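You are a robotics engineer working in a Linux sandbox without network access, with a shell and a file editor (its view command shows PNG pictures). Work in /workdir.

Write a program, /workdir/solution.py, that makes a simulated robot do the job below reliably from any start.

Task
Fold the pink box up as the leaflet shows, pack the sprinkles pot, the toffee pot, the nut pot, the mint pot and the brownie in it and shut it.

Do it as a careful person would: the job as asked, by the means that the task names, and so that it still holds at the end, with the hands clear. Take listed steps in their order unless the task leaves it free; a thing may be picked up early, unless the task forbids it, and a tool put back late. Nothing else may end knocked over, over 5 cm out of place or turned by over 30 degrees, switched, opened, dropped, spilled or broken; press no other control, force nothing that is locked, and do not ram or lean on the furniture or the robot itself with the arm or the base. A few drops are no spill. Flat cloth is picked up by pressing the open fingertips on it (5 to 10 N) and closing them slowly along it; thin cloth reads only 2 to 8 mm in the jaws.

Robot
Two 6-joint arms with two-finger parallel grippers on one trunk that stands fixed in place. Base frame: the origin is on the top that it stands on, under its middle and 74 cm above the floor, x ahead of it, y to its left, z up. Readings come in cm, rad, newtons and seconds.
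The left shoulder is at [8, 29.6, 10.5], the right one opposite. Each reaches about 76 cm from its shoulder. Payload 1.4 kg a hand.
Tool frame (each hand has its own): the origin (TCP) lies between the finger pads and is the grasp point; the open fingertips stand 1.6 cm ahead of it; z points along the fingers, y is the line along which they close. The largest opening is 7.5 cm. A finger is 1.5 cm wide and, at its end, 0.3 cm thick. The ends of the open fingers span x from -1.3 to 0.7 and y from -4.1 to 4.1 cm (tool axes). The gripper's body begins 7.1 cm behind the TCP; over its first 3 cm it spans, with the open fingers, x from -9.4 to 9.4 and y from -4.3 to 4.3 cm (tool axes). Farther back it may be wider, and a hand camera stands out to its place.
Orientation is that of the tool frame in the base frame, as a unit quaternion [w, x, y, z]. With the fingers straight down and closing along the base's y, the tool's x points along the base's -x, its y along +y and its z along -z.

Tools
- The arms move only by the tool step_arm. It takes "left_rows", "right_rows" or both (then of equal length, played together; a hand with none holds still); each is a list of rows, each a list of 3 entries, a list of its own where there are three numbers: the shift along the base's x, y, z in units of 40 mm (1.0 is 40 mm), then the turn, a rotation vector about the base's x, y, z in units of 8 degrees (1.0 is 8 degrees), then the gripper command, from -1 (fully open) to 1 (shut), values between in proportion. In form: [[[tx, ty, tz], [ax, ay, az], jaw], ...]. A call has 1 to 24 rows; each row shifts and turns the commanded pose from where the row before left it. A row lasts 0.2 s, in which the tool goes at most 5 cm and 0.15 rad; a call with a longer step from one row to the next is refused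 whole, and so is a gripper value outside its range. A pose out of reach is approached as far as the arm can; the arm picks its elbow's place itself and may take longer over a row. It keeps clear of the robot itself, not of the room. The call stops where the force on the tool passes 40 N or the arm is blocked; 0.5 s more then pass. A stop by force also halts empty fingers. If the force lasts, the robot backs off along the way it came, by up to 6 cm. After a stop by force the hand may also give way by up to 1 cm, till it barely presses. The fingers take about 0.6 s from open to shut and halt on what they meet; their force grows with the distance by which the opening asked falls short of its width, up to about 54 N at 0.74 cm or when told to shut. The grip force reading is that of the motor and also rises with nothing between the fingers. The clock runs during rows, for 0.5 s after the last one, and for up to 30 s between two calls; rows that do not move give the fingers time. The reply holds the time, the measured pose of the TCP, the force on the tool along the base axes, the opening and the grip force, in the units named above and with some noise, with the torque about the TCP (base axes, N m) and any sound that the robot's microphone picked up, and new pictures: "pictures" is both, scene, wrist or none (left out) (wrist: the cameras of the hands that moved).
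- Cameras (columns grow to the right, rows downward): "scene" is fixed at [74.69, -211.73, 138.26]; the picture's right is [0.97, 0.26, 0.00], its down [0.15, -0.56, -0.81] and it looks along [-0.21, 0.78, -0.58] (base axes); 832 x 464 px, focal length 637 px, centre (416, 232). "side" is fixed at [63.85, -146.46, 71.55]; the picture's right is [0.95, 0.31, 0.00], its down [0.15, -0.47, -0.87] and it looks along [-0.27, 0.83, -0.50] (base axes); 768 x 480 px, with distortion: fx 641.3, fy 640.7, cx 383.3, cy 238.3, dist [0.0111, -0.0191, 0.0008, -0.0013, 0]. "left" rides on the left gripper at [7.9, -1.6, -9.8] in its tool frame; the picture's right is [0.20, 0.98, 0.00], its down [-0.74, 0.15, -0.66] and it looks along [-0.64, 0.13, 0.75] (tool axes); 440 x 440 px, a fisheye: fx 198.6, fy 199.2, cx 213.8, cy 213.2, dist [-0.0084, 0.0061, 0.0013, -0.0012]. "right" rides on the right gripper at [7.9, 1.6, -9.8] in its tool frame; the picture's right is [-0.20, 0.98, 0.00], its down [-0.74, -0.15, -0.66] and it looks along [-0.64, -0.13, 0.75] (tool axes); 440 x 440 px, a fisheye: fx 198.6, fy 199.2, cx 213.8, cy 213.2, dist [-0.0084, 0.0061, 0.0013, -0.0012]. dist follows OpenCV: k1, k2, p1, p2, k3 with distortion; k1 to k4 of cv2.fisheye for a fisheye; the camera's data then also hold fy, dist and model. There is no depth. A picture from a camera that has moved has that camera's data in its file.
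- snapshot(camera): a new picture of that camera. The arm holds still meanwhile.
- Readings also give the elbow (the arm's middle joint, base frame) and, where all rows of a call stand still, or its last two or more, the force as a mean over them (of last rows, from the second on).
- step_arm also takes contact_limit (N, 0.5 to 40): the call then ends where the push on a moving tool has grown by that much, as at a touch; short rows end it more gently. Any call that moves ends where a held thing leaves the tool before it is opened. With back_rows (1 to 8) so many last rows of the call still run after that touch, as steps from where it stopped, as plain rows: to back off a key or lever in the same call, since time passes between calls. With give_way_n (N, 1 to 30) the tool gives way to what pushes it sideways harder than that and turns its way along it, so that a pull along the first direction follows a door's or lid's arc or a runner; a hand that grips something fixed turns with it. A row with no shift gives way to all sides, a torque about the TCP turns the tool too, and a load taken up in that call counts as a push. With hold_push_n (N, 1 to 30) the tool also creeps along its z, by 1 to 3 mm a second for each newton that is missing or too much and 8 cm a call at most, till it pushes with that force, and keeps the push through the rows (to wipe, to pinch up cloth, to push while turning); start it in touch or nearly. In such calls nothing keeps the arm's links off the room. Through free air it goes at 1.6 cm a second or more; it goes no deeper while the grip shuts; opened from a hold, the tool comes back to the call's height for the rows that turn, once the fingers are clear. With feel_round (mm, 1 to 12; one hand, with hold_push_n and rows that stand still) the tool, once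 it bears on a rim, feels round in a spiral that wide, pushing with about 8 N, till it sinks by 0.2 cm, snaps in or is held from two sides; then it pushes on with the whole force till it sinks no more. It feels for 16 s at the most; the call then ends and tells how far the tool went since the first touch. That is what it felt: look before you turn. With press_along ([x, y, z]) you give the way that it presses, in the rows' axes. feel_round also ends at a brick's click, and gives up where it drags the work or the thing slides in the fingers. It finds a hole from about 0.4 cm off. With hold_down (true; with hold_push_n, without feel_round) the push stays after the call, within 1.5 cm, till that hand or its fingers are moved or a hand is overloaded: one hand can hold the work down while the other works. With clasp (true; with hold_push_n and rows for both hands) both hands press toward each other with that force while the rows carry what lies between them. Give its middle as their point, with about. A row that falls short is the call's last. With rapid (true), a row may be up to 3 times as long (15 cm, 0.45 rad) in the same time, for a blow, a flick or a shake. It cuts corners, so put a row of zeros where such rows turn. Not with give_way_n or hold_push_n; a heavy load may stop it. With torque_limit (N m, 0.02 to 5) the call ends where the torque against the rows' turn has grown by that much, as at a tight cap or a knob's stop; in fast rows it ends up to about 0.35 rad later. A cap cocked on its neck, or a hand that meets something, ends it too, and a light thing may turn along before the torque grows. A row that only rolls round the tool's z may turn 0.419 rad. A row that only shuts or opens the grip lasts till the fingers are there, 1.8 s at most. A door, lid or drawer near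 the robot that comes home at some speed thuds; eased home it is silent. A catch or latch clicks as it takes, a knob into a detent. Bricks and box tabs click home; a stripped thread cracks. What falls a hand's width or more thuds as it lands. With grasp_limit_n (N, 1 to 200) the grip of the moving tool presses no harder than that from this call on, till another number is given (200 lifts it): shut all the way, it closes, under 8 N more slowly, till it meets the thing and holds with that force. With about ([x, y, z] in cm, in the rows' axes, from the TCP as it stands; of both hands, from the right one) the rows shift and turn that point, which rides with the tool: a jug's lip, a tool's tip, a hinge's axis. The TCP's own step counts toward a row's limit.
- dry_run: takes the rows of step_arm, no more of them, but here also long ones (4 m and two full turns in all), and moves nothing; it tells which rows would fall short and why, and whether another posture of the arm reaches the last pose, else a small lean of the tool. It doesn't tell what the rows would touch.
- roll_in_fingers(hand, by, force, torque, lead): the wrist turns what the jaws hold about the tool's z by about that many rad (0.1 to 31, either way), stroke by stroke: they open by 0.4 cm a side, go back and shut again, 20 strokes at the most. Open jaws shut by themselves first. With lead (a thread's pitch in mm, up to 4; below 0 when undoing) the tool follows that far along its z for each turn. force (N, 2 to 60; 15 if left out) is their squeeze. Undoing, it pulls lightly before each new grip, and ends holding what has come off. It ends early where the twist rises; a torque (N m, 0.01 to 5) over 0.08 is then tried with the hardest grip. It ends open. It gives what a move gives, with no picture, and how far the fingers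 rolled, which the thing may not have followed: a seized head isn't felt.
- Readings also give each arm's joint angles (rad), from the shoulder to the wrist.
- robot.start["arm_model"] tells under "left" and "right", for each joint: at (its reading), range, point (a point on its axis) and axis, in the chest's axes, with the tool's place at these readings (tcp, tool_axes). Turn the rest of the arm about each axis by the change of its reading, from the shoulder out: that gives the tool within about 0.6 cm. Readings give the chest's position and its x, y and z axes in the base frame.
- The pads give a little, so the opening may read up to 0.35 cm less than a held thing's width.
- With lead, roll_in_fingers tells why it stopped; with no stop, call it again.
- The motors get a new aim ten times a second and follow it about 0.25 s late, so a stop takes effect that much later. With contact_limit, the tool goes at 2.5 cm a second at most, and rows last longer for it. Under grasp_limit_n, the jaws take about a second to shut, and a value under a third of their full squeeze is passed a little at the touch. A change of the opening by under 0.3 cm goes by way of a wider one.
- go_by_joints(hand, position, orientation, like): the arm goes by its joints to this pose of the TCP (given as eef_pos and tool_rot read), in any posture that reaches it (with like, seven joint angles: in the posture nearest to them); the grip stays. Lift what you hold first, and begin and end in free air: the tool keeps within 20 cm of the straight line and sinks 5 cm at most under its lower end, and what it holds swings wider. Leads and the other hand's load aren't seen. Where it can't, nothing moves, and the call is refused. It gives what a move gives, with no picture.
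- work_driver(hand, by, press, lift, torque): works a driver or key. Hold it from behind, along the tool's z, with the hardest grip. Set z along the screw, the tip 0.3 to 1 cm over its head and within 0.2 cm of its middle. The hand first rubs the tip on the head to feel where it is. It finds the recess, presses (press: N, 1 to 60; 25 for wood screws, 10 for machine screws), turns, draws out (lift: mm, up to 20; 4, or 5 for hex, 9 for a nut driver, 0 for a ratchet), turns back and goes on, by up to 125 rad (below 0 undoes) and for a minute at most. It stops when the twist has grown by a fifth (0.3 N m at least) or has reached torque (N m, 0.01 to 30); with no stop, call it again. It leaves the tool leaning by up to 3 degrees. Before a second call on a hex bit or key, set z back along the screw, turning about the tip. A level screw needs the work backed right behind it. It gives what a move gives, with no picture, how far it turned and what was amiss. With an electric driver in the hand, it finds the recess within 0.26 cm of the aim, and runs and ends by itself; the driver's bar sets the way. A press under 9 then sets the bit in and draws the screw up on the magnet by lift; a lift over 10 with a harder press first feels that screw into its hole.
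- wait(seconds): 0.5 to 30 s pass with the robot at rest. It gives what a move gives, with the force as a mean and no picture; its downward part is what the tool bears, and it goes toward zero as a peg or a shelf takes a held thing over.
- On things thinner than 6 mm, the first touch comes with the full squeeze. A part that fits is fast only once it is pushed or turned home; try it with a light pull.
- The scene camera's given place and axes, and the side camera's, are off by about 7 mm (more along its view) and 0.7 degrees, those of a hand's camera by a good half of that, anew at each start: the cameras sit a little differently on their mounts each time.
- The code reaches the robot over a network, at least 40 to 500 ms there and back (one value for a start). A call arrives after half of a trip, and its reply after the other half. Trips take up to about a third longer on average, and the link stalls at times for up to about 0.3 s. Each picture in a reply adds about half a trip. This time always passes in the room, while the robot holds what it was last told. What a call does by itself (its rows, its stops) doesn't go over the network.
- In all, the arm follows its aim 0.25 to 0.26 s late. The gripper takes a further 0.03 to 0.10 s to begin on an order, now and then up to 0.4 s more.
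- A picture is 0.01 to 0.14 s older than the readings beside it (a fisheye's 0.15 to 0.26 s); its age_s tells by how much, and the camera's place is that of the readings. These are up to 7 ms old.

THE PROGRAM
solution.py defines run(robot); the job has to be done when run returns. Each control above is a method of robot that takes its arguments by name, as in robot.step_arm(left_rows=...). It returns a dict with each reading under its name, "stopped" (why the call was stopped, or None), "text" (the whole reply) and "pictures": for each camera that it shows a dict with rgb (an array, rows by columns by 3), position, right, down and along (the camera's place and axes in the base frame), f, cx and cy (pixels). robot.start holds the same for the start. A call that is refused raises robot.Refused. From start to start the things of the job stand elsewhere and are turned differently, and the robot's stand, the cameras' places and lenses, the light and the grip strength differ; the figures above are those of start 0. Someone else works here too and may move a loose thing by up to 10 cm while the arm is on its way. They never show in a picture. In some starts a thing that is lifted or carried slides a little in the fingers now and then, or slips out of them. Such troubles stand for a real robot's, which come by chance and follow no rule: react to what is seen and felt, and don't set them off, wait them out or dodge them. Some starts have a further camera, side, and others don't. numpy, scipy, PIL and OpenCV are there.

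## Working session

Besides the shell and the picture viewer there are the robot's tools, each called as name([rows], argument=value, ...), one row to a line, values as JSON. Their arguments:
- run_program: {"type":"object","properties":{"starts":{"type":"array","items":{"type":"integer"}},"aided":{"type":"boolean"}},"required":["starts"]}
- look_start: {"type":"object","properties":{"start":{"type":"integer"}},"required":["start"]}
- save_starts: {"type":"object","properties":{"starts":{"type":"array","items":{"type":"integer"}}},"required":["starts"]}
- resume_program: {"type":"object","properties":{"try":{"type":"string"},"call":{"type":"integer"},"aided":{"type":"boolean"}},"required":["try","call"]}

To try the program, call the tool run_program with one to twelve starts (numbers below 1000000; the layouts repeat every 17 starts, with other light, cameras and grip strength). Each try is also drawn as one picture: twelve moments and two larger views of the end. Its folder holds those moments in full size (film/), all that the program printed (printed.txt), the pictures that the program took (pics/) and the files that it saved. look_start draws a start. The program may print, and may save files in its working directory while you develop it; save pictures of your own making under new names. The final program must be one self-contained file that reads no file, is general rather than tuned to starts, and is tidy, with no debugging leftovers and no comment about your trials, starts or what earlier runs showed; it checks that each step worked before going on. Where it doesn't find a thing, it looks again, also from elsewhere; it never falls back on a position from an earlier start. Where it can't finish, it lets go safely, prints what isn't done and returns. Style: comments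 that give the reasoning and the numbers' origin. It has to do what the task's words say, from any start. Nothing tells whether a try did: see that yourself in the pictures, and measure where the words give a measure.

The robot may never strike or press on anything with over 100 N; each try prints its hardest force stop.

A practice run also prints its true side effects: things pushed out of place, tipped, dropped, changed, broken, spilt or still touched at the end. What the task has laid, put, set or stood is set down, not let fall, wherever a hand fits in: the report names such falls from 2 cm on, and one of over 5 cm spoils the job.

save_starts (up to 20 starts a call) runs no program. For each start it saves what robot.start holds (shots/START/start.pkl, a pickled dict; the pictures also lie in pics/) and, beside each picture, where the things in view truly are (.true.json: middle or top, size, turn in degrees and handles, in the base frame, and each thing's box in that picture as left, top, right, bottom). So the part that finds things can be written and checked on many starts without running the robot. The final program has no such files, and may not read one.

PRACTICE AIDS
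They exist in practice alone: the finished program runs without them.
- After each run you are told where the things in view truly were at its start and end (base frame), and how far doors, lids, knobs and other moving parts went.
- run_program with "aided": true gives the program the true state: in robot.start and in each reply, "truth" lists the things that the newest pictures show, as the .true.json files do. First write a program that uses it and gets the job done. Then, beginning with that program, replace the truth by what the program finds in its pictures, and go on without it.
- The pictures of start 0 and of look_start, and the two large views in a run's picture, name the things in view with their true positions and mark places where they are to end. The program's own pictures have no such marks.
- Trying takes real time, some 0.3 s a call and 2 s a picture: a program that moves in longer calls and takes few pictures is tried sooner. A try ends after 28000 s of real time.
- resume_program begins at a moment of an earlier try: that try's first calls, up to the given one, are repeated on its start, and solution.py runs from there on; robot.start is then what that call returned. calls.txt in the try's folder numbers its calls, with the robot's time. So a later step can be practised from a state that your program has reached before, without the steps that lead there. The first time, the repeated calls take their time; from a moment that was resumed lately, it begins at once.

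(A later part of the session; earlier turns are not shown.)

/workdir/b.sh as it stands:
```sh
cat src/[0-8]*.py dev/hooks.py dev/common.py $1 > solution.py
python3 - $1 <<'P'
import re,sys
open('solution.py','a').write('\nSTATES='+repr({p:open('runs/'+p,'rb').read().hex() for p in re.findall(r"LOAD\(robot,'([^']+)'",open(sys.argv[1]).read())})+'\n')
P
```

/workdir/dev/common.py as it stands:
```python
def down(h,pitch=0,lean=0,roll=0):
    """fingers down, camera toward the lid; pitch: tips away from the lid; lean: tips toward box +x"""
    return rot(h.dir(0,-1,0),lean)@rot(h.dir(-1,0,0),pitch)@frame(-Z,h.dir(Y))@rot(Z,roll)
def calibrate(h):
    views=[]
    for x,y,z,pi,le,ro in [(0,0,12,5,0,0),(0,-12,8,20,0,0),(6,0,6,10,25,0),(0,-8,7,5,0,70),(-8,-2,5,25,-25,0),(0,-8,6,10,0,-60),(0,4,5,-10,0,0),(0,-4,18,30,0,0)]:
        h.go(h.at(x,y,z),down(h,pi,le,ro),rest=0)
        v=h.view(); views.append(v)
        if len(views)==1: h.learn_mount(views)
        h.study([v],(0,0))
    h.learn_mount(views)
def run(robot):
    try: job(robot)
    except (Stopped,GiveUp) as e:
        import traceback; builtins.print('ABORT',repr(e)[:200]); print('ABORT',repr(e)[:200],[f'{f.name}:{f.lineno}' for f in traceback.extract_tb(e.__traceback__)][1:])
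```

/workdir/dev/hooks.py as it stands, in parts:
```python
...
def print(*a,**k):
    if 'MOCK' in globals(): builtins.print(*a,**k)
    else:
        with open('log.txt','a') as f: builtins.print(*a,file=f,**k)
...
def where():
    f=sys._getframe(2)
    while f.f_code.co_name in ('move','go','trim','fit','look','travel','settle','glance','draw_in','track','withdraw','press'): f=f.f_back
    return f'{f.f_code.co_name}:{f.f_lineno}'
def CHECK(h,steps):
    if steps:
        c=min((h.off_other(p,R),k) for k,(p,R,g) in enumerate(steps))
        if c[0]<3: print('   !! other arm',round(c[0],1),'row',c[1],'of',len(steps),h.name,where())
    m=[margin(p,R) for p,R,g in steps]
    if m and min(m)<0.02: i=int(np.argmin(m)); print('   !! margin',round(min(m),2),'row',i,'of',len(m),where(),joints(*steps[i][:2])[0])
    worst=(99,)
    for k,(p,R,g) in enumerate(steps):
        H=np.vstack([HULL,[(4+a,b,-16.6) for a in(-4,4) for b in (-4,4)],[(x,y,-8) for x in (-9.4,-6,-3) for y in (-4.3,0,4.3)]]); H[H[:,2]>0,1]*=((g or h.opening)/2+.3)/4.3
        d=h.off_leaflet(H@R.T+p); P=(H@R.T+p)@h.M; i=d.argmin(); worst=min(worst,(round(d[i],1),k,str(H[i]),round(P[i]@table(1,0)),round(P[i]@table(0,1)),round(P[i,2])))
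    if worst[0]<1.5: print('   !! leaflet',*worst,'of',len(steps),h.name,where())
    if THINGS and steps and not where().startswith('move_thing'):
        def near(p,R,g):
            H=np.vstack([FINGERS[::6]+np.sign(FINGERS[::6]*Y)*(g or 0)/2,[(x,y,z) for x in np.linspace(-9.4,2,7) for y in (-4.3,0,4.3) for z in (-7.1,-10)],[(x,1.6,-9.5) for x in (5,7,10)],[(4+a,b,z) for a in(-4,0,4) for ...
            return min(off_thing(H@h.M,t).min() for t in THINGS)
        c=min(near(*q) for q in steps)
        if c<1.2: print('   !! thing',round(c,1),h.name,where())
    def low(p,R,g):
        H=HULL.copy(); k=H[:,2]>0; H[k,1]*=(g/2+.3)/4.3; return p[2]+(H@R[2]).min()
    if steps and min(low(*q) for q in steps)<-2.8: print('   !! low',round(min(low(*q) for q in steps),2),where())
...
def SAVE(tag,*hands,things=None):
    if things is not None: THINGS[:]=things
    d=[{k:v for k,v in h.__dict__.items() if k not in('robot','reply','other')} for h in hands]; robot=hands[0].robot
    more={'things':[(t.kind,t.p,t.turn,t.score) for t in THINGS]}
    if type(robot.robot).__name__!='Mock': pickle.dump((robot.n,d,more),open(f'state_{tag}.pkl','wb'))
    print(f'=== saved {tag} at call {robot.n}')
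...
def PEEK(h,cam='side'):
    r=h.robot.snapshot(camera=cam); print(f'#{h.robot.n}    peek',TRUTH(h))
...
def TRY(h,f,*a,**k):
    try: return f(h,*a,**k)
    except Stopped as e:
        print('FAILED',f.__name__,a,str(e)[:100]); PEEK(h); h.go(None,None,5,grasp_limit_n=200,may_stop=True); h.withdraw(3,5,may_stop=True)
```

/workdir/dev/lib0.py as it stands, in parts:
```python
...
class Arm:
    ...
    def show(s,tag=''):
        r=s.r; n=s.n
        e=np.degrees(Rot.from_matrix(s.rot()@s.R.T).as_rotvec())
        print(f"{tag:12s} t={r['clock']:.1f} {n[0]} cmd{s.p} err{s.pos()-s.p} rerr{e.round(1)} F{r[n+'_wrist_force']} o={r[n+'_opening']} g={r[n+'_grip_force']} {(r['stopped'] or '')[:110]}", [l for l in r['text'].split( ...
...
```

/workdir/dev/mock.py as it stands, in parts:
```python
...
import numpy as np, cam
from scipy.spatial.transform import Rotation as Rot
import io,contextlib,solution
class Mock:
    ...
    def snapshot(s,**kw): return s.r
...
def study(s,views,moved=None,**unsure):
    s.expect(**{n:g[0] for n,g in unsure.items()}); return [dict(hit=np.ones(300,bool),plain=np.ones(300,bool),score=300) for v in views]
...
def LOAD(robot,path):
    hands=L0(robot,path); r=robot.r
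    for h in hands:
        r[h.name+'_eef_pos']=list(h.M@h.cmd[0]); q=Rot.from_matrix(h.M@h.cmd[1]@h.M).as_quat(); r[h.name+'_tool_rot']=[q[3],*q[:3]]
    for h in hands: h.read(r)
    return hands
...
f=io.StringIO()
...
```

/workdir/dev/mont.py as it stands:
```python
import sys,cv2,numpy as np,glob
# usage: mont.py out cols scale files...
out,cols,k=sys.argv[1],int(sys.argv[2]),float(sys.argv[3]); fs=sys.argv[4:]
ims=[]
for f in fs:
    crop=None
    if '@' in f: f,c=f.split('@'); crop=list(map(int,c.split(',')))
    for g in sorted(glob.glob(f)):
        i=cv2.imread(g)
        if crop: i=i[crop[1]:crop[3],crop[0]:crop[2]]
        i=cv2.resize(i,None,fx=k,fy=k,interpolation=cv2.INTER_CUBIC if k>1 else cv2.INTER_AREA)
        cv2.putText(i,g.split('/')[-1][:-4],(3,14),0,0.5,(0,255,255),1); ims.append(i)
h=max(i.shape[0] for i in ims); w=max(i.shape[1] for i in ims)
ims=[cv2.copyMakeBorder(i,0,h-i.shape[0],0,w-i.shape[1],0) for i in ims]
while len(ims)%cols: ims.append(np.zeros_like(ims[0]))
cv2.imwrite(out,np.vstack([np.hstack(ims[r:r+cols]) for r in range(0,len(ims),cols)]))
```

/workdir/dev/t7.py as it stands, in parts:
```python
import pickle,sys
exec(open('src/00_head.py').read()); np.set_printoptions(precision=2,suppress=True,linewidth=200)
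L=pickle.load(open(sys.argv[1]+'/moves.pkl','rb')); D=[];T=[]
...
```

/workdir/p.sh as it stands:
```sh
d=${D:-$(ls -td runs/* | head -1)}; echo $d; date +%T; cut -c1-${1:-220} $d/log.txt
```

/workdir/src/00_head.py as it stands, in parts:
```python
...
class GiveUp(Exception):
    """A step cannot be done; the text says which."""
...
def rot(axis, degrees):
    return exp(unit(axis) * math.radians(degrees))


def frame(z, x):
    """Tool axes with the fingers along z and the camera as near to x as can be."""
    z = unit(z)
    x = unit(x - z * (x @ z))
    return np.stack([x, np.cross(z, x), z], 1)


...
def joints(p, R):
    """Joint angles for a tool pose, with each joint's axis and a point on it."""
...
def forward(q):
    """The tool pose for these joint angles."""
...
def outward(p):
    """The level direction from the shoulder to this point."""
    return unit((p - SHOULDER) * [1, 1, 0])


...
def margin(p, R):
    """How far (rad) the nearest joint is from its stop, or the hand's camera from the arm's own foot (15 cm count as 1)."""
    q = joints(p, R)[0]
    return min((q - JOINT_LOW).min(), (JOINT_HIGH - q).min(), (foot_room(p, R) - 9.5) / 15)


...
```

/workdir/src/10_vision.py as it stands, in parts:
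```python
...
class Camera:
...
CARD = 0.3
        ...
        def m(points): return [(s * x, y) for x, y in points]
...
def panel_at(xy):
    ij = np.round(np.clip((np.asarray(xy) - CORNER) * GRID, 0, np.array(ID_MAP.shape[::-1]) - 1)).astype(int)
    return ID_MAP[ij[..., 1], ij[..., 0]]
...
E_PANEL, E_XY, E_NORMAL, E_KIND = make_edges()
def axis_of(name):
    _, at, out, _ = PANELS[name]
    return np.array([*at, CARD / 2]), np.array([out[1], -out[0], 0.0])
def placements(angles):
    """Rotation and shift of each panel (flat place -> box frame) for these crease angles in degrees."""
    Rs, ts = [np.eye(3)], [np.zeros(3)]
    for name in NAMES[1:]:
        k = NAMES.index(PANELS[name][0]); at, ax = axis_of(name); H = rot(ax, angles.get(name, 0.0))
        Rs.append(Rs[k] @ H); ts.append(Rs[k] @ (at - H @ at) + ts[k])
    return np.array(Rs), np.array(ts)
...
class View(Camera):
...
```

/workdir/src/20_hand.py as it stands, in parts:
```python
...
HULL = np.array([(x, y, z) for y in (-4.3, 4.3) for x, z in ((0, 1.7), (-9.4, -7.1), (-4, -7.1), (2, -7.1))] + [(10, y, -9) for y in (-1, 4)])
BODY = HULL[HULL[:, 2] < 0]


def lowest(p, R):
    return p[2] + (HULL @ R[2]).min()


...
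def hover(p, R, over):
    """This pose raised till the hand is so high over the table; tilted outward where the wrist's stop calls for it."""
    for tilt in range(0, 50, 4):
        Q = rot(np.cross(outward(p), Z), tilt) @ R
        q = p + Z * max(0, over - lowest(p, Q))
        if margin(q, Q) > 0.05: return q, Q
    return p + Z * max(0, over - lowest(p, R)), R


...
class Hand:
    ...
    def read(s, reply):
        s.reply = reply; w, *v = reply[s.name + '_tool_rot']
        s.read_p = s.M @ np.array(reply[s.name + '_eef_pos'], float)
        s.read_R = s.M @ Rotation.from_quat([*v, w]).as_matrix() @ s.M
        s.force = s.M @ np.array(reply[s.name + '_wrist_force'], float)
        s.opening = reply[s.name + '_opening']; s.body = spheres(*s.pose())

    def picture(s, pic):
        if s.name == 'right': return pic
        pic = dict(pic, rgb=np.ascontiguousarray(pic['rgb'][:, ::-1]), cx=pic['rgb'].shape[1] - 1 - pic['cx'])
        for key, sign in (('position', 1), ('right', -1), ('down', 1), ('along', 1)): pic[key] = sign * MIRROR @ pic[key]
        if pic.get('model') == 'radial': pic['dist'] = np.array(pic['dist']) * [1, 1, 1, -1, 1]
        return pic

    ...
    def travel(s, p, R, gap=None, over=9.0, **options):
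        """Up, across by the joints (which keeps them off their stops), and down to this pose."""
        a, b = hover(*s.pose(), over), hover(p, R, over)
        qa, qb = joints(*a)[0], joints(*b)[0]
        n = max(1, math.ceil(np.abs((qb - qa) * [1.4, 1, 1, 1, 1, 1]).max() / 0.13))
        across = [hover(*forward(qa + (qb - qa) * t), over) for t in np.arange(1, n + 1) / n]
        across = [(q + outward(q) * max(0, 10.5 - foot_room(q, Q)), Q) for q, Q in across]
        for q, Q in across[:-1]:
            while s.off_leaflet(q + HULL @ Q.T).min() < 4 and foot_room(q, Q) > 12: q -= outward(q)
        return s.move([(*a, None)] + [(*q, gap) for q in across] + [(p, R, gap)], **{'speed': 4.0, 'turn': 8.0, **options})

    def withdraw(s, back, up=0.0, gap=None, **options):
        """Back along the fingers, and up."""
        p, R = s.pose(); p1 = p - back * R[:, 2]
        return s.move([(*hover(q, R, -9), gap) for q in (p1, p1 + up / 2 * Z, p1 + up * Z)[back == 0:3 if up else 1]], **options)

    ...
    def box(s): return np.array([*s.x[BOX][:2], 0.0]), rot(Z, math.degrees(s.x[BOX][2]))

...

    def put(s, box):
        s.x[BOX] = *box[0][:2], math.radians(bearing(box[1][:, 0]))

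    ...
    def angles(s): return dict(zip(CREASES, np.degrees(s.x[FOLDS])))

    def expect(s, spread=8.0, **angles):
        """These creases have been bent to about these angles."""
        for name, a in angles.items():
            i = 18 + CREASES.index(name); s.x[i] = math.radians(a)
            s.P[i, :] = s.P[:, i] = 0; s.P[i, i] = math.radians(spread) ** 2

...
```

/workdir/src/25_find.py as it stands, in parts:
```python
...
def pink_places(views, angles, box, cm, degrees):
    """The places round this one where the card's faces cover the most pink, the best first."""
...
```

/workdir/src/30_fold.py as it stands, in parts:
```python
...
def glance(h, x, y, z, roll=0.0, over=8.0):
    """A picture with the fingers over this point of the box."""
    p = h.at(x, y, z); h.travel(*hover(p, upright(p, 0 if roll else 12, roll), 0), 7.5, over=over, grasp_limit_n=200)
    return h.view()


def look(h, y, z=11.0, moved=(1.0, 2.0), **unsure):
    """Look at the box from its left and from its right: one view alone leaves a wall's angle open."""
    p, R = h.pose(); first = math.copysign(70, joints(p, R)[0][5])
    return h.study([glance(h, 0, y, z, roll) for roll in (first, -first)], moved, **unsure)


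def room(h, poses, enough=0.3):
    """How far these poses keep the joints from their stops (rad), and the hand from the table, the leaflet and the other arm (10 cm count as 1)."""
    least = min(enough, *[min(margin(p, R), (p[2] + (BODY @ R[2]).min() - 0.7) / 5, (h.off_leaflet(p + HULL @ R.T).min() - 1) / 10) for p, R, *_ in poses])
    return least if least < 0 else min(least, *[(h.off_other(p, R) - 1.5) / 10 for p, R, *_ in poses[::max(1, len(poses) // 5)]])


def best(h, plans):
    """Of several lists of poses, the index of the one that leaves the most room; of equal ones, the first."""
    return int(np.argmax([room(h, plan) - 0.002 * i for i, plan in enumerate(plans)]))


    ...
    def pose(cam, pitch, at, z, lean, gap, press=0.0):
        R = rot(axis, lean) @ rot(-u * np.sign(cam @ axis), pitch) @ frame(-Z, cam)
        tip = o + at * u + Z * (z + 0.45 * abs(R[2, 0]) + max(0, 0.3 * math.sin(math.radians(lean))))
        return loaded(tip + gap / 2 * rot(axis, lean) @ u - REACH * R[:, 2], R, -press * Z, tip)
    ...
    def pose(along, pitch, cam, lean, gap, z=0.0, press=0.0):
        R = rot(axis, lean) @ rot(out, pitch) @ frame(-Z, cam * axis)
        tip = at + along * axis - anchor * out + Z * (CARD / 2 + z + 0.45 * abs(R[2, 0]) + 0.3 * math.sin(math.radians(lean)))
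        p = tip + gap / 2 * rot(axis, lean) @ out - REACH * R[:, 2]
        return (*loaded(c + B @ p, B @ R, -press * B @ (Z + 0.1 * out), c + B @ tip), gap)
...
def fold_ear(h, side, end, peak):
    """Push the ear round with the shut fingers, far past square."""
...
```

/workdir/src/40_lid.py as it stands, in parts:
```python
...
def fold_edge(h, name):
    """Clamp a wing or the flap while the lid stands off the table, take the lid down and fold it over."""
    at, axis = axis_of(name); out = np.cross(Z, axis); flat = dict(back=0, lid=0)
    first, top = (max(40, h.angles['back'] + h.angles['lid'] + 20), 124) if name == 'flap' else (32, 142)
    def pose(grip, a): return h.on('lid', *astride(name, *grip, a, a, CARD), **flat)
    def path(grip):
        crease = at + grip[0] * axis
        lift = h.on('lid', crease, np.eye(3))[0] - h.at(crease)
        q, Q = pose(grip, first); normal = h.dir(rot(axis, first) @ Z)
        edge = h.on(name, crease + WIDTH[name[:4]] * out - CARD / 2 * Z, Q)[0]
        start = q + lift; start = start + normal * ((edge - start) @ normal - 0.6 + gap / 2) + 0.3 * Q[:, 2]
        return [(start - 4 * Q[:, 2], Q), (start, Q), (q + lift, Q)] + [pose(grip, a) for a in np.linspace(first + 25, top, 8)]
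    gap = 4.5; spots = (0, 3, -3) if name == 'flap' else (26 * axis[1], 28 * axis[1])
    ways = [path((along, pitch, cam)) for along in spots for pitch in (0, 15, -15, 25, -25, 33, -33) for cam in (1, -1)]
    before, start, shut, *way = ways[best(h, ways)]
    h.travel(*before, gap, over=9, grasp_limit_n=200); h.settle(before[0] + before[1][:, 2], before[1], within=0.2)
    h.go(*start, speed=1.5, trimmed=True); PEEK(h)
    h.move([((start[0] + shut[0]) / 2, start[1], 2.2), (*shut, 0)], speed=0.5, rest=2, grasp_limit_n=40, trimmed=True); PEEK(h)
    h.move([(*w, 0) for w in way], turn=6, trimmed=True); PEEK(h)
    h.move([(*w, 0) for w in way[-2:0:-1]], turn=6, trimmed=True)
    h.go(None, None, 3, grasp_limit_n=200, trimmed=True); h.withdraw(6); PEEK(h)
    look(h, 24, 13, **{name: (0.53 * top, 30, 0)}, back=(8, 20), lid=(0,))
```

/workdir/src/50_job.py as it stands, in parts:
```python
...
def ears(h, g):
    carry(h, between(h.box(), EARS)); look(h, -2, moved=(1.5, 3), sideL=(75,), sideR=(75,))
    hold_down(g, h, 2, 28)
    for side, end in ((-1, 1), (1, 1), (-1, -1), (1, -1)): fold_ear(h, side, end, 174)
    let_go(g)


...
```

View /workdir/start0/pics/000_side.png

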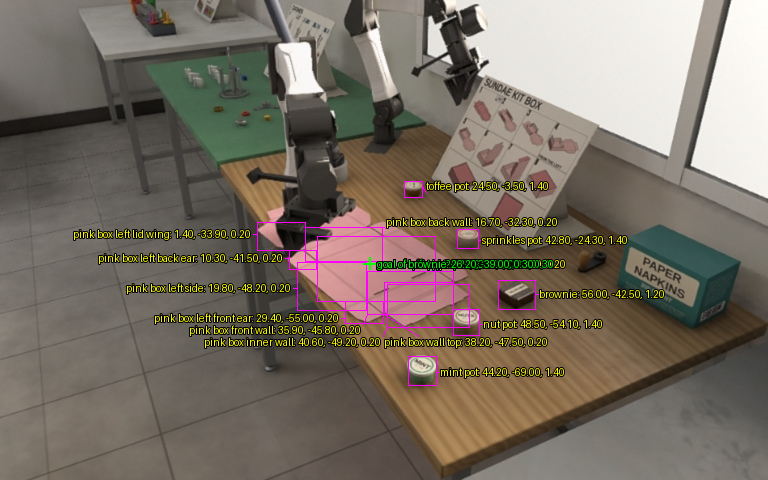

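```bash
cd /workdir && python3 - <<'E'
import re
def sub(f,a,b,n=1):
    s=open(f).read(); assert a in s,(f,a); open(f,'w').write(s.replace(a,b) if n==0 else s.replace(a,b,n))
sub('src/00_head.py','from scipy.spatial.transform','from scipy.spatial import cKDTree\nfrom scipy.spatial.transform')
sub('src/10_vision.py','def axis_of(name):','''FACE_XY = np.mgrid[-14:15:1.0, -20:36:1.0].reshape(2, -1).T + 0.01
FACE_XY = FACE_XY[panel_at(FACE_XY) >= 0]
def card_points(angles):
    """Points along the card's edges and all over its faces, in the box frame."""
    Rs, ts = placements(angles); k = np.r_[E_PANEL, panel_at(FACE_XY)]
    return np.einsum('nij,nj->ni', Rs[k], np.column_stack([np.vstack([E_XY, FACE_XY]), np.full(len(k), CARD / 2)])) + ts[k]
def axis_of(name):''')
sub('src/20_hand.py','BODY = HULL[HULL[:, 2] < 0]\n','''BODY = HULL[HULL[:, 2] < 0]
# More points on the hand, about 4 cm apart: between the fingers, on the body and round the wrist.
SKIN = np.vstack([HULL, [(x, y, z) for y in (-4.3, 0, 4.3) for x, z in ((0, 1.7), (-4, -3), (1, -3), (-9.4, -7.1), (-6, -7.1), (2, -7.1), (-9.4, -10))],
                  [(6, 1.6, -9)], [(x, y, z) for x in (-8.4, -4.4, -0.4) for y in (-4, 0, 4) for z in (-13, -16.6, -20)]])
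''')
sub('src/20_hand.py','''        a, b = hover(*s.pose(), over), hover(p, R, over)
''','''        card = s.card(); card = card[card[:, 2] > 1.5]
        def high(q, Q):
            """Also 2.5 cm over any card within 4 cm of the hand."""
            q, Q = hover(q, Q, over); P = q + SKIN @ Q.T
            lack = (card[:, 2] + 2.5 - P[:, 2:]) * (np.linalg.norm(P[:, None, :2] - card[:, :2], axis=2) < 4)
            return hover(q, Q, lowest(q, Q) + lack.max(initial=0))
        a, b = high(*s.pose()), high(p, R)
''')
sub('src/20_hand.py','across = [hover(*forward(qa + (qb - qa) * t), over)','across = [high(*forward(qa + (qb - qa) * t))')
sub('src/20_hand.py','    def put(s, box):','''    def card(s):
        c, B = s.box(); return c + card_points(s.angles) @ B.T

    def off_card(s):
        """A function that tells how far points are from the card as it stands now."""
        tree = cKDTree(s.card()); return lambda P: tree.query(P)[0] - CARD / 2

    def put(s, box):''')
sub('src/50_job.py','fold_ear(h, side, end, 174)','fold_ear(h, side, end, 178)')
# model is told what was done before the hand travels
sub('src/30_fold.py','''    return h.study([glance(h, 0, y, z, roll) for roll in (first, -first)], moved, **unsure)''','''    h.expect(**{name: guesses[0] for name, guesses in unsure.items()})
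    return h.study([glance(h, 0, y, z, roll) for roll in (first, -first)], moved, **unsure)''')
E
cat > dev/e5.py <<'E'
def job(robot):
    h,g=LOAD(robot,'066_start26/state_b.pkl')
    look(h,20,15,moved=(1,2),back=(18,),lid=(0,))
    for name in ('flap','wingL','wingR'): TRY(h,fold_edge,name)
    SAVE('c',h,g)
    for name,spots in (('wingL',((0,23),(0,26))),('wingR',((0,23),(0,26))),('flap',((0,0),(3,0),(-3,0)))):
        if h.angles[name]>45: TRY(h,flatten,name,spots); look(h,24,13,**{name:(90,70)},back=(14,5)); SAVE(name,h,g)
E
sh b.sh dev/e5.py && time python3 dev/mock.py 9
```

```text
   !! margin -0.28 row 23 of 26 fold_edge:1306 [0.3  0.6  1.39 1.81 2.55 1.08]
mock done
real	0m8.587s
user	0m8.142s
sys	0m0.260s
```

```bash
cd /workdir && python3 - <<'E'
def sub(f,a,b,n=1):
    s=open(f).read(); assert a in s,(f,a); open(f,'w').write(s.replace(a,b,n))
sub('src/30_fold.py','''    return int(np.argmax([room(h, plan) - 0.002 * i for i, plan in enumerate(plans)]))''','''    rooms = [room(h, plan) - 0.002 * i for i, plan in enumerate(plans)]; print('plan', where(), int(np.argmax(rooms)), round(max(rooms), 2))
    return int(np.argmax(rooms))''')
sub('dev/hooks.py',"where(),joints(*steps[i][:2])[0])","where(),joints(*steps[i][:2])[0],np.round(m[max(0,i-4):i+4],2),steps[i][0])")
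E
sh b.sh dev/e5.py && time python3 dev/mock.py 9
```

```text
plan fold_edge:1306 20 0.08
plan fold_edge:1306 8 0.13
plan fold_edge:1306 11 0.0
   !! margin -0.28 row 23 of 26 fold_edge:1307 [0.3  0.6  1.39 1.81 2.55 1.08] [-0.02 -0.09 -0.15 -0.22 -0.28 -0.14 -0.01] [ 35.95 -32.81  13.4 ]
plan flatten:942 0 0.3
plan flatten:942 1 0.3
plan flatten:942 18 0.08
mock done
real	0m9.118s
user	0m9.109s
sys	0m0.196s
```

```bash
cd /workdir && python3 - <<'E'
def sub(f,a,b,n=1):
    s=open(f).read(); assert a in s,(f,a); open(f,'w').write(s.replace(a,b,n))
sub('src/20_hand.py','''    for tilt in range(0, 50, 4):
        Q = rot(np.cross(outward(p), Z), tilt) @ R
        q = p + Z * max(0, over - lowest(p, Q))
        if margin(q, Q) > 0.05: return q, Q
    return p + Z * max(0, over - lowest(p, R)), R''','''    tried = []
    for tilt in range(0, 64, 4):
        Q = rot(np.cross(outward(p), Z), tilt) @ R
        q = p + Z * max(0, over - lowest(p, Q)); tried.append((margin(q, Q) - 0.001 * tilt, q, Q))
        if margin(q, Q) > 0.05: return q, Q
    return max(tried, key=lambda t: t[0])[1:]''')
E
sh b.sh dev/e5.py && time python3 dev/mock.py 9
```

```text
plan fold_edge:1307 20 0.08
plan fold_edge:1307 8 0.13
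plan fold_edge:1307 11 0.0
   !! margin -0.08 row 18 of 24 fold_edge:1308 [0.38 0.29 1.68 1.61 2.77 1.54] [ 0.04  0.03 -0.01 -0.04 -0.08 -0.04 -0.02 -0.  ] [ 36.15 -32.84  15.97]
plan flatten:943 0 0.3
plan flatten:943 1 0.3
plan flatten:943 18 0.08
mock done
real	0m8.724s
user	0m8.693s
sys	0m0.140s
```

resume_program(try="066_start26", call=480, aided=true)

```text
start 26: the program ran to its end; ended at 1308 s after 133 calls; force stops 0; side effects: none; picture: runs/067_start26/film.png
truly, at the start (base frame, cm): pink box middle [27.6, -28.6, 0.2], turned 55.0 degrees; sprinkles pot middle [55.1, -45.6, 1.4], turned -38.0 degrees; pink box inside top [27.5, -28.5, 0.3], turned 55.0 degrees; toffee pot middle [20.1, 0.4, 1.4], turned -152.0 degrees; nut pot middle [35.6, -57.5, 1.4], turned 55.0 degrees; mint pot middle [42.3, -67.2, 1.4], turned -33.0 degrees; brownie middle [63.3, -55.0, 1.2], turned 154.0 degrees; black shaft seal middle [28.3, 15.6, 0.7], turned -43.0 degrees; pink box left side middle [21.1, -37.8, 0.2], turned to 0.0 degrees (shut 90.0, open 0.0); pink box left front ear middle [30.8, -44.5, 0.2], turned to -0.0 degrees (shut 90.0, open 0.0); pink box left back ear middle [11.6, -31.0, 0.2], turned to 0.0 degrees (shut 90.0, open 0.0); pink box front wall middle [37.2, -35.3, 0.2], turned to -0.0 degrees (shut 90.0, open 0.0); pink box wall top middle [39.6, -37.0, 0.2], turned to -0.0 degrees (shut 90.0, open 0.0); pink box inner wall middle [41.9, -38.6, 0.2], turned to 0.0 degrees (shut 90.0, open 0.0); pink box back wall middle [18.0, -21.8, 0.2], turned to -0.0 degrees (shut 90.0, open 0.0); pink box left lid wing middle [2.7, -23.6, 0.2], turned to 0.0 degrees (shut 90.0, open 0.0)
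truly, at the end (base frame, cm): pink box middle [66.7, -47.5, 0.2], turned 73.0 degrees; sprinkles pot middle [58.6, -33.9, 1.4], turned -55.0 degrees; pink box inside top [66.6, -47.4, 0.3], turned 73.0 degrees; toffee pot middle [23.0, 3.0, 1.4], turned 135.0 degrees; nut pot middle [69.2, -33.7, 1.4], turned 3.0 degrees; mint pot middle [63.5, -28.9, 1.4], turned 10.0 degrees; brownie middle [63.5, -33.7, 1.2], turned -178.0 degrees; pink box lid flap middle [36.2, -38.1, 6.7], turned to 55.5 degrees (shut 90.0, open 0.0); pink box left lid wing middle [41.8, -50.5, 3.1], turned to 0.6 degrees (shut 90.0, open 0.0); pink box lid middle [45.1, -40.8, 3.0], turned to -2.1 degrees (shut 90.0, open 0.0); pink box right lid wing middle [47.8, -31.0, 3.1], turned to 0.7 degrees (shut 90.0, open 0.0); black shaft seal middle [28.3, 15.6, 0.7], turned -43.0 degrees; pink box back wall middle [55.6, -44.0, 0.7], turned to 13.4 degrees (shut 90.0, open 0.0); pink box left back ear middle [56.6, -50.4, 2.7], turned to 90.1 degrees (shut 90.0, open 0.0); pink box right back ear middle [60.2, -39.3, 2.7], turned to 94.6 degrees (shut 90.0, open 0.0); pink box left side middle [64.2, -55.8, 2.7], turned to 89.2 degrees (shut 90.0, open 0.0)
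truly, parts that move: pink box left side turns from 90 (shut) to 0 (open) degrees: 0 at the start, 0 to 89.2 on the way, 89.2 at the end; pink box left front ear turns from 90 (shut) to 0 (open) degrees: -0 at the start, -0 to -0 on the way, -0 at the end; pink box left back ear turns from 90 (shut) to 0 (open) degrees: 0 at the start, 0 to 90.6 on the way, 90.1 at the end; pink box front wall turns from 90 (shut) to 0 (open) degrees: -0 at the start, -0 to 89.4 on the way, 89.4 at the end; pink box wall top turns from 90 (shut) to 0 (open) degrees: -0 at the start, -0 to 89.7 on the way, 89.6 at the end; pink box inner wall turns from 90 (shut) to 0 (open) degrees: 0 at the start, 0 to 89.6 on the way, 89.6 at the end; pink box back wall turns from 90 (shut) to 0 (open) degrees: -0 at the start, -0.8 to 59.1 on the way, 13.4 at the end; pink box left lid wing turns from 90 (shut) to 0 (open) degrees: 0 at the start, 0 to 0.7 on the way, 0.6 at the end
```

```bash
cd /workdir && sh p.sh 200 | grep -v "glance\|^plan" | cut -c1-230 | head -70; python3 dev/mont.py m.png 3 0.7 'runs/067_start26/pics/*_side.png@200,100,700,420'
```

```text
runs/067_start26
03:22:04
#481r job:1471        t=1023 box[-0.09 19.84 14.54] err[-0.09 -0.16 -0.46] r[-0.2 -0.   0.3] F[-1.  1. -1.] o=7.48/7.50 g=0.1  
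#484r job:1471        t=1034 box[ 0.08 19.73 14.45] err[ 0.08 -0.25 -0.55] r[ 0.1  0.1 -0.9] F[ 1. -3.  1.] o=7.48/7.50 g=0.1  
#485    fit r 130/148+164/195 102/142+199/258 box[ 48.3 -63.4] 48.0 back=17~0.5 lid=0~0.7 | T: BOX[48.3,-62.8,0.2] 48 tilt0 back=18 earBL=90 earBR=95 sideL=89 sideR=89
#487r fold_edge:1308  t=1044 box[ 0.82 36.15 10.92] err[ 0.11  0.23 -0.54] r[ 1.7 -0.1  0.2] F[-1. -0. -0.] o=4.47/4.50 g=0.1  
#488r fold_edge:1308  t=1045 box[ 1.27 35.3  10.58] err[ 0.13  0.07 -0.29] r[ 0.1 -0.6  0.8] F[-0.  0.  1.] o=4.47/4.50 g=0.1  
#489r fold_edge:1308  t=1046 box[ 1.12 35.12 10.88] err[ 0.11 -0.04 -0.27] r[-0.2 -0.7  0.8] F[ 0.  1. -1.] o=4.47/4.50 g=0.1  
#490r fold_edge:1309  t=1048 box[ 2.47 33.29  9.14] err[ 0.2   0.21 -0.27] r[ 0.3 -1.   1.1] F[-1.  1.  1.] o=4.47/4.50 g=0.0  
#491    peek BOX[48.3,-62.8,0.2] 48 tilt0 back=18 earBL=90 earBR=95 sideR=89
#492r fold_edge:1310  t=1050 box[ 2.21 32.98  9.29] err[ 0.06 -0.27 -0.34] r[-0.4 -0.2  0.5] F[ 1.  1. -2.] o=0.2/0.00 g=47.8  
#493    peek BOX[48.3,-62.9,0.2] 48 tilt1 back=17 earBL=90 earBR=95 flap=22 sideR=89
#494r fold_edge:1311  t=1055 box[ 2.38 29.04  3.28] err[ 0.23 -0.45 -0.17] r[-1.3 -1.3 -0.4] F[-1.  1.  3.] o=0.21/0.00 g=34.4  
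#495    peek BOX[48.7,-62.3,2.7] 49 tilt16 back=16 earBL=90 earBR=95 flap=122 sideR=89
#496r fold_edge:1312  t=1058 box[ 2.5  32.86  3.7 ] err[ 0.35  0.3  -0.23] r[ 2.  -1.5 -0.3] F[1. 0. 5.] o=0.21/0.00 g=34.3  
#497r fold_edge:1313  t=1060 box[ 2.29 32.47  3.68] err[ 0.14 -0.08 -0.25] r[ 0.7 -0.9 -0.3] F[-0. -0.  1.] o=3.02/3.00 g=0.0  
#498r fold_edge:1313  t=1062 box[-0.67 33.19  8.23] err[-0.42 -0.81 -0.66] r[-0.8  1.  -1.3] F[ 0. -1. -1.] o=3.02/3.00 g=0.0  
#499    peek BOX[47.7,-62.1,0.2] 48 tilt0 back=15 earBL=90 earBR=95 flap=61 lid=-2 sideL=89
#500r fold_edge:1314  t=1065 box[ 0.18 23.83 12.58] err[ 0.18 -0.16 -0.42] r[-0.3 -0.7 -0.1] F[ 0.  2. -2.] o=7.45/7.50 g=0.0  
#503r fold_edge:1314  t=1075 box[ 0.08 23.66 12.52] err[ 0.07 -0.33 -0.48] r[ 0.1  0.1 -0.6] F[ 0. -0. -1.] o=7.46/7.50 g=0.2  
#504    fit r 38/110+76/151 7/100+3/226 box[ 49.4 -64. ] 48.1 flap=68~2.5 back=26~1.5 lid=-7~2.3 | T: BOX[60.3,-45.2,0.2] 92 tilt0 back=16 earBL=90 earBR=95 flap=62 lid=-2 sideL=89
#506r fold_edge:1308  t=1084 box[-14.69  26.75   9.24] err[ 0.03 -0.33 -0.19] r[-1.2  0.2  0.1] F[ 1.  2. -0.] o=4.5/4.50 g=0.1  
#507r fold_edge:1308  t=1086 box[-13.87  26.68   8.63] err[ 0.08  0.03 -0.32] r[ 0.6 -0.2  0.4] F[-3. -2. -0.] o=4.5/4.50 g=0.0  
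#508r fold_edge:1308  t=1087 box[-14.02  26.61   8.69] err[ 0.02 -0.02 -0.59] r[ 0.9 -0.2  0.7] F[-1. -0. -0.] o=4.5/4.50 g=0.0  
#509r fold_edge:1308  t=1088 box[-14.03  26.65   8.91] err[-0.05 -0.03 -0.63] r[1.  0.3 0.6] F[-2. -2. -1.] o=4.5/4.50 g=0.0  
#510r fold_edge:1309  t=1090 box[-11.63  25.43   7.5 ] err[ 0.04  0.02 -0.6 ] r[1.  0.3 0.7] F[-3. -2. -1.] o=4.5/4.50 g=0.1  
#511    peek BOX[60.3,-45.2,0.2] 92 tilt0 back=16 earBL=90 earBR=95 flap=62 lid=-2 sideL=89
#512r fold_edge:1310  t=1092 box[-11.65  25.21   8.27] err[-0.16 -0.33 -0.63] r[0.3 0.8 0.5] F[ 1.  2. -0.] o=0.35/0.00 g=0.0  
#513    peek BOX[60.3,-45.2,0.2] 92 tilt0 back=16 earBL=90 earBR=95 flap=62 lid=-2 sideL=89
#515r fold_edge:1311  t=1099 box[-5.18 26.5   2.56] err[ 0.09 -0.23 -0.51] r[ 0.8 -0.8  0.2] F[-1.  2. -0.] o=0.0/0.00 g=40.5  
#516    peek BOX[64.5,-45.6,2.2] 86 tilt13 back=15 earBL=90 earBR=95 flap=60 lid=-2 sideL=89
#517r fold_edge:1312  t=1104 box[-10.03  26.48   3.87] err[-0.4  -0.25 -0.41] r[ 0.4  1.5 -1.3] F[ 1.  2. -0.] o=0.0/0.00 g=40.4  
#518r fold_edge:1313  t=1105 box[-9.85 26.48  3.88] err[-0.22 -0.23 -0.41] r[ 0.5  0.6 -0.8] F[ 1.  2. -1.] o=3.0/3.00 g=0.1  
#519r fold_edge:1313  t=1106 box[-11.79  28.85   8.41] err[-0.13 -0.24 -0.55] r[ 0.5  0.5 -0.6] F[ 1.  1. -2.] o=3.0/3.00 g=0.0  
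#520    peek BOX[64.8,-45.6,0.2] 86 tilt0 back=14 earBL=90 earBR=95 flap=60 lid=-2
#521r fold_edge:1314  t=1112 box[ 0.08 23.65 12.54] err[ 0.08 -0.33 -0.46] r[-0.4 -0.1 -0.9] F[-0.  3. -2.] o=7.48/7.50 g=0.1  
#524r fold_edge:1314  t=1122 box[-0.1  23.72 12.49] err[-0.1  -0.27 -0.5 ] r[0.5 0.2 0.5] F[ 1.  0. -2.] o=7.48/7.50 g=0.0  
#525    fit r 2/56+3/218 0/95+2/151 box[ 49.4 -64.5] 47.8 wingL=75~8.0 back=28~3.8 lid=6~4.9 | T: BOX[64.8,-45.6,0.2] 86 tilt0 back=14 earBL=90 earBR=95 flap=60 lid=-2 sideL=89
   !! margin -0.17 row 24 of 25 fold_edge:1308 [0.21 0.68 1.3  1.71 2.59 0.94] [ 0.01 -0.03 -0.07 -0.12 -0.17] [ 39.23 -35.52  11.94]
#527r fold_edge:1308  t=1131 box[17.   24.16  9.83] err[ 0.01 -0.3  -0.15] r[-1.2 -0.  -0.8] F[-4.  1.  0.] o=4.46/4.50 g=0.0  
   !! margin -0.12 row 1 of 2 fold_edge:1308 [0.19 0.66 1.34 1.65 2.6  0.9 ] [-0.05 -0.12] [ 39.17 -36.41  11.47]
#528r fold_edge:1308  t=1132 box[15.57 24.15  9.62] err[ 0.08 -0.28 -0.5 ] r[-0.2  0.1 -0.9] F[ 3. -1. -0.] o=4.46/4.50 g=0.1  
   !! margin -0.11 row 1 of 2 fold_edge:1308 [0.2  0.63 1.36 1.64 2.6  0.88] [-0.04 -0.11] [ 38.91 -36.28  11.95]
#529r fold_edge:1308  t=1134 box[15.31 24.55 10.16] err[-0.01 -0.25 -0.55] r[-0.1 -0.  -0.9] F[ 2. -2. -0.] o=4.46/4.50 g=0.0  
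   !! margin -0.11 row 1 of 2 fold_edge:1308 [0.2  0.64 1.35 1.65 2.61 0.89] [-0.04 -0.11] [ 39.   -36.23  12.01]
#530r fold_edge:1308  t=1135 box[15.41 24.56 10.19] err[-0.08 -0.16 -0.52] r[ 0.3  0.1 -0.8] F[ 1. -1. -2.] o=4.46/4.50 g=0.0  
   !! margin -0.12 row 1 of 2 fold_edge:1308 [0.2  0.64 1.35 1.65 2.61 0.89] [-0.04 -0.12] [ 39.11 -36.24  11.98]
#531r fold_edge:1308  t=1137 box[15.48 24.37 10.3 ] err[-0.11 -0.23 -0.35] r[ 0.4 -0.  -0.8] F[ 1. -1.  1.] o=4.46/4.50 g=0.1  
#532r fold_edge:1309  t=1138 box[11.68 24.25 10.2 ] err[ 0.04 -0.1  -0.55] r[ 0.6 -0.5 -1. ] F[ 2. -0. -1.] o=4.46/4.50 g=0.1  
#533    peek BOX[64.8,-45.6,0.2] 86 tilt0 back=14 earBL=90 earBR=95 flap=60 lid=-2 sideR=89
#534r fold_edge:1310  t=1140 box[11.55 24.24 11.03] err[ 0.1  -0.27 -0.5 ] r[ 0.4 -0.5 -0.7] F[-0.  0. -0.] o=0.33/0.00 g=0.1  
#535    peek BOX[64.8,-45.6,0.2] 86 tilt0 back=14 earBL=90 earBR=95 flap=60 lid=-2 sideR=89
#537r fold_edge:1311  t=1148 box[ 5.21 26.91  2.35] err[-0.22 -0.17 -0.59] r[ 1.3  0.9 -0.3] F[ 0. -0.  3.] o=0.01/0.00 g=40.5  
#538    peek BOX[64.5,-45.5,2.0] 87 tilt12 back=14 earBL=90 earBR=95 flap=31 lid=-3 sideR=89
#539r fold_edge:1312  t=1152 box[10.02 26.65  3.77] err[ 0.37 -0.43 -0.34] r[ 0.4 -1.3  0.4] F[-2.  2.  0.] o=0.01/0.00 g=40.7  
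#540r fold_edge:1313  t=1154 box[ 9.8  26.71  3.75] err[ 0.15 -0.36 -0.36] r[ 0.5 -0.2 -0. ] F[-2.  2. -0.] o=3.0/3.00 g=0.1  
#541r fold_edge:1313  t=1155 box[12.03 29.2   7.92] err[ 0.5  -0.78 -0.55] r[ 0.  -0.9  0.3] F[-0. -0. -1.] o=3.0/3.00 g=0.1  
#542    peek BOX[64.8,-45.6,0.2] 86 tilt0 back=14 earBL=90 earBR=95 flap=49 lid=-3
#543r fold_edge:1314  t=1160 box[-0.28 23.58 12.66] err[-0.28 -0.41 -0.33] r[0.1 0.1 0.3] F[ 0.  3. -1.] o=7.49/7.50 g=0.1  
#546r fold_edge:1314  t=1170 box[ 0.05 23.86 12.49] err[ 0.04 -0.12 -0.52] r[ 0.4  0.2 -0.9] F[-0.  0. -2.] o=7.49/7.50 g=0.1  
#547    fit r 4/98+3/195 5/75+0/190 box[ 49.2 -63.6] 46.9 wingR=69~5.3 back=20~2.8 lid=3~3.9 | T: BOX[64.8,-45.6,0.2] 86 tilt0 back=14 earBL=90 earBR=95 flap=49 lid=-3 sideL=89
=== saved c at call 547
#548r flatten:944     t=1178 box[-7.31 23.12  7.36] err[-0.06  0.14 -0.14] r[1.1 0.4 0.3] F[-0. -0. -0.] o=7.49/7.50 g=0.2  
#549r flatten:944     t=1180 box[-7.42 22.98  2.6 ] err[-0.17 -0.01 -0.2 ] r[1.  0.5 0.1] F[1. 0. 1.] o=7.49/7.50 g=0.0  
#550r flatten:944     t=1181 box[-7.32 22.86  2.48] err[-0.24 -0.13 -0.52] r[1.1 0.8 0.2] F[-1. -3.  0.] o=7.49/7.50 g=0.0  
#551r flatten:944     t=1182 box[-7.26 22.86  2.69] err[-0.25 -0.26 -0.62] r[0.8 0.8 0.1] F[-0. -0. -1.] o=7.49/7.50 g=0.1  
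#552r flatten:945     t=1184 box[-7.32 22.87  1.9 ] err[-0.14  0.27  0.18] r[1.6 0.5 0.1] F[ 0.  0. 10.] o=7.45/7.50 g=0.1  
#553r flatten:947     t=1185 box[-6.62 22.82  2.41] err[-0.86  0.38  0.35] r[2.1 1.8 2.3] F[-4. -1. 17.] o=6.7/6.80 g=0.0  
#554r flatten:947     t=1186 box[-5.82 22.83  2.77] err[-1.56  0.52  0.61] r[2.8 4.3 2.3] F[-4. -3. 14.] o=5.98/6.10 g=0.1  
#555r flatten:947     t=1188 box[-4.96 22.81  2.95] err[-2.16  0.67  1.08] r[3.9 6.1 2.8] F[-5.  0. 12.] o=5.26/5.40 g=0.1  
```

View /workdir/m.png

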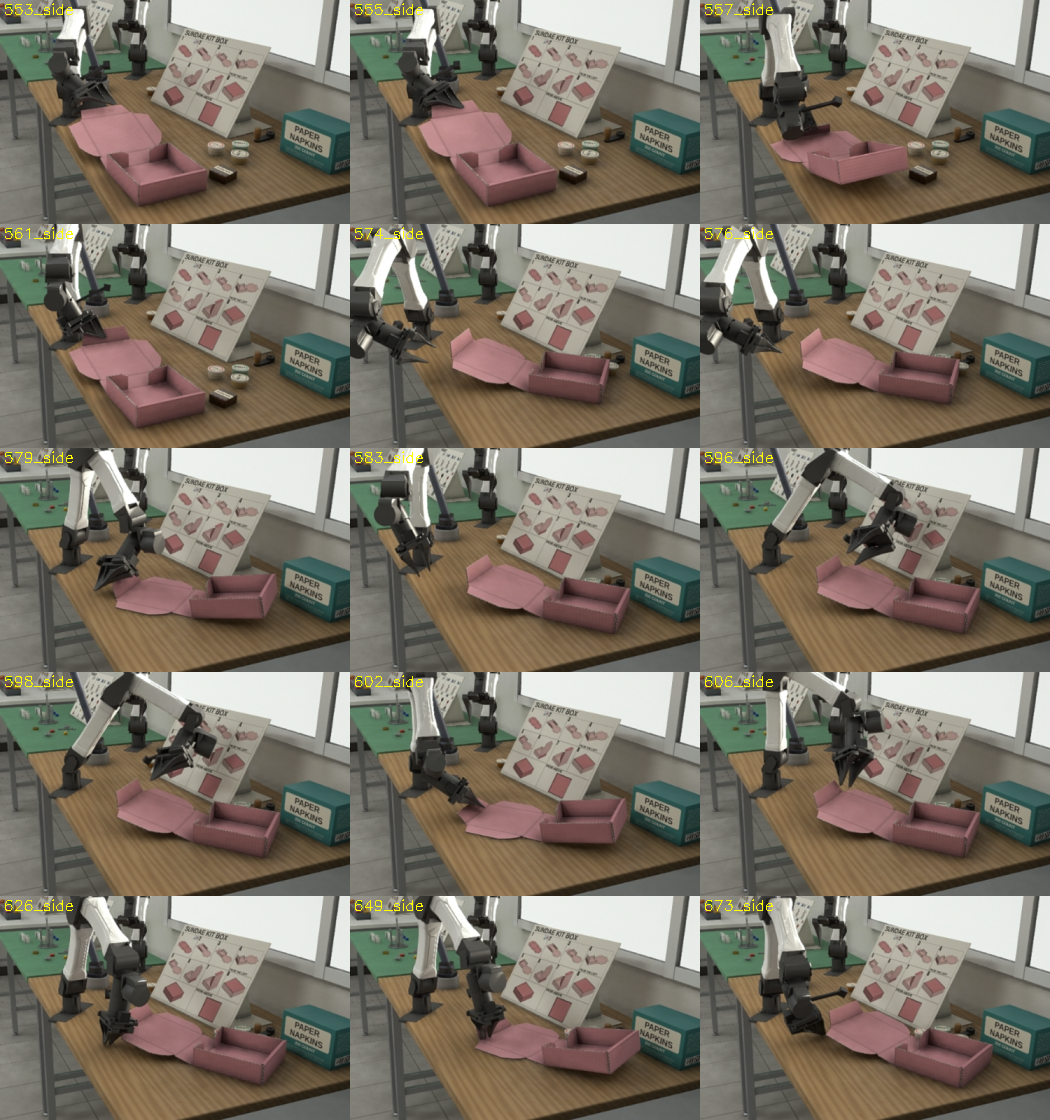

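```bash
cd /workdir && python3 - <<'E'
def sub(f,a,b,n=1):
    s=open(f).read(); assert a in s,(f,a); open(f,'w').write(s.replace(a,b,n))
sub('src/20_hand.py','Also 2.5 cm over any card','Also 3 cm over any card'); sub('src/20_hand.py','card[:, 2] + 2.5 -','card[:, 2] + 3 -')
sub('src/40_lid.py',"h.withdraw(6); PEEK(h)\n    look(h, 24, 13, **{name: (0.53 * top, 30, 0)}, back=(8, 20), lid=(0,))","h.withdraw(6, 4); PEEK(h)\n    look(h, 24, 14, **{name: (0.5 * top, 30, 0)}, back=(h.angles['back'],), lid=(0,))")
sub('src/30_fold.py','''    p, R = h.pose(); first = math.copysign(70, joints(p, R)[0][5])
    h.expect(**{name: guesses[0] for name, guesses in unsure.items()})
    return h.study([glance(h, 0, y, z, roll) for roll in (first, -first)], moved, **unsure)''','''    h.expect(**{name: guesses[0] for name, guesses in unsure.items()})
    for _ in range(3):
        first = math.copysign(70, joints(*h.pose())[0][5])
        views = [glance(h, 0, y, z, roll) for roll in (first, -first)]; x, P = h.x.copy(), h.P.copy()
        if agreement(h.study(views, moved, **unsure)) > 0.5: return
        # The box is not where it was left: search the pink in these pictures and the scene camera's.
        h.x, h.P = x.copy(), P.copy(); tried = []
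        scene = View(h.picture(h.robot.snapshot(camera='scene')['pictures']['scene']))
        for box in pink_places(views + [scene], h.angles, h.box(), 21, 100):
            h.x, h.P = x.copy(), P.copy(); h.put(box); fits = h.study(views, (1.5, 4), **unsure)
            tried.append((agreement(fits), h.box()) if agreement(fits) > 0.4 else (0, box))
        h.x, h.P = x, P; h.put(max(tried, key=lambda t: t[0])[1]); moved = (1.5, 4); print('   SEARCHED', [t[0] for t in tried])
    raise GiveUp('the box is not to be seen')''')
sub('src/30_fold.py','def look(h,','''def agreement(fits):
    """How much of the outline that should show against the table does show."""
    return sum(f['hit'][f['plain']].sum() for f in fits if f) / max(60, sum(f['plain'].sum() for f in fits if f))


def look(h,''')
E
sh b.sh dev/e5.py && time python3 dev/mock.py 9; grep -h " fit " runs/06[2-6]*/log.txt | python3 -c "
import sys,re
for l in sys.stdin:
    m=re.findall(r'(\d+)/(\d+)\+',l); a=sum(int(x) for x,y in m); b=sum(int(y) for x,y in m); print(round(a/max(b,60),2),end=' ')"
```

```text
plan fold_edge:1322 20 0.08
plan fold_edge:1322 8 0.04
plan fold_edge:1322 11 -0.08
   !! margin -0.09 row 23 of 24 fold_edge:1323 [0.29 0.66 1.5  1.63 2.56 1.05] [-0.03 -0.04 -0.05 -0.07 -0.09] [ 36.41 -33.25   8.27]
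   !! margin -0.04 row 0 of 1 fold_edge:1323 [0.26 0.64 1.54 1.57 2.57 1.02] [-0.04] [ 36.36 -34.14   7.8 ]
   !! margin -0.04 row 0 of 1 fold_edge:1323 [0.26 0.64 1.54 1.57 2.57 1.02] [-0.04] [ 36.36 -34.14   7.8 ]
   !! margin -0.04 row 0 of 1 fold_edge:1323 [0.26 0.64 1.54 1.57 2.57 1.02] [-0.04] [ 36.36 -34.14   7.8 ]
   !! margin -0.04 row 0 of 1 fold_edge:1323 [0.26 0.64 1.54 1.57 2.57 1.02] [-0.04] [ 36.36 -34.14   7.8 ]
plan flatten:958 0 0.3
plan flatten:958 1 0.3
plan flatten:958 18 0.08
mock done
0.75 0.86 0.79 0.85 0.79 0.84 0.96 0.81 0.84 0.87 0.83 0.9 0.87 0.84 0.82 0.75 0.85 0.91 0.86 0.87 0.94 0.92 0.8 0.77 0.83 0.84 0.71 0.8 0.88 0.57 0.72 0.81 0.87 0.56 0.54 0.53 0.91 0.92 0.84 0.78 0.71 0.74 0.05 0.04 0.04 0.06 
real	0m8.046s
user	0m8.022s
sys	0m0.180s
```

```bash
cd /workdir && sed -i 's/for pitch in (0, 15, -15, 25, -25, 33, -33) for cam/for pitch in (0, 15, -15, 25, -25, 33, -33, 40, -40) for cam/; s/(26 \* axis\[1\], 28 \* axis\[1\])/(26 * axis[1], 24 * axis[1])/' src/40_lid.py && sed -i 's/\*\*unsure)) > 0.5: return/**unsure)) > 0.45: return/' src/30_fold.py && sh b.sh dev/e5.py && time python3 dev/mock.py 9
```

```text
plan fold_edge:1322 24 0.07
plan fold_edge:1322 26 0.05
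plan fold_edge:1322 33 0.06
   !! margin 0.0 row 21 of 25 fold_edge:1323 [0.32 0.38 1.62 1.53 2.78 1.16] [0.06 0.05 0.04 0.02 0.   0.05 0.1  0.13] [ 37.43 -34.41  15.07]
plan flatten:958 0 0.3
plan flatten:958 1 0.3
plan flatten:958 18 0.08
mock done
real	0m6.240s
user	0m6.364s
sys	0m0.088s
```

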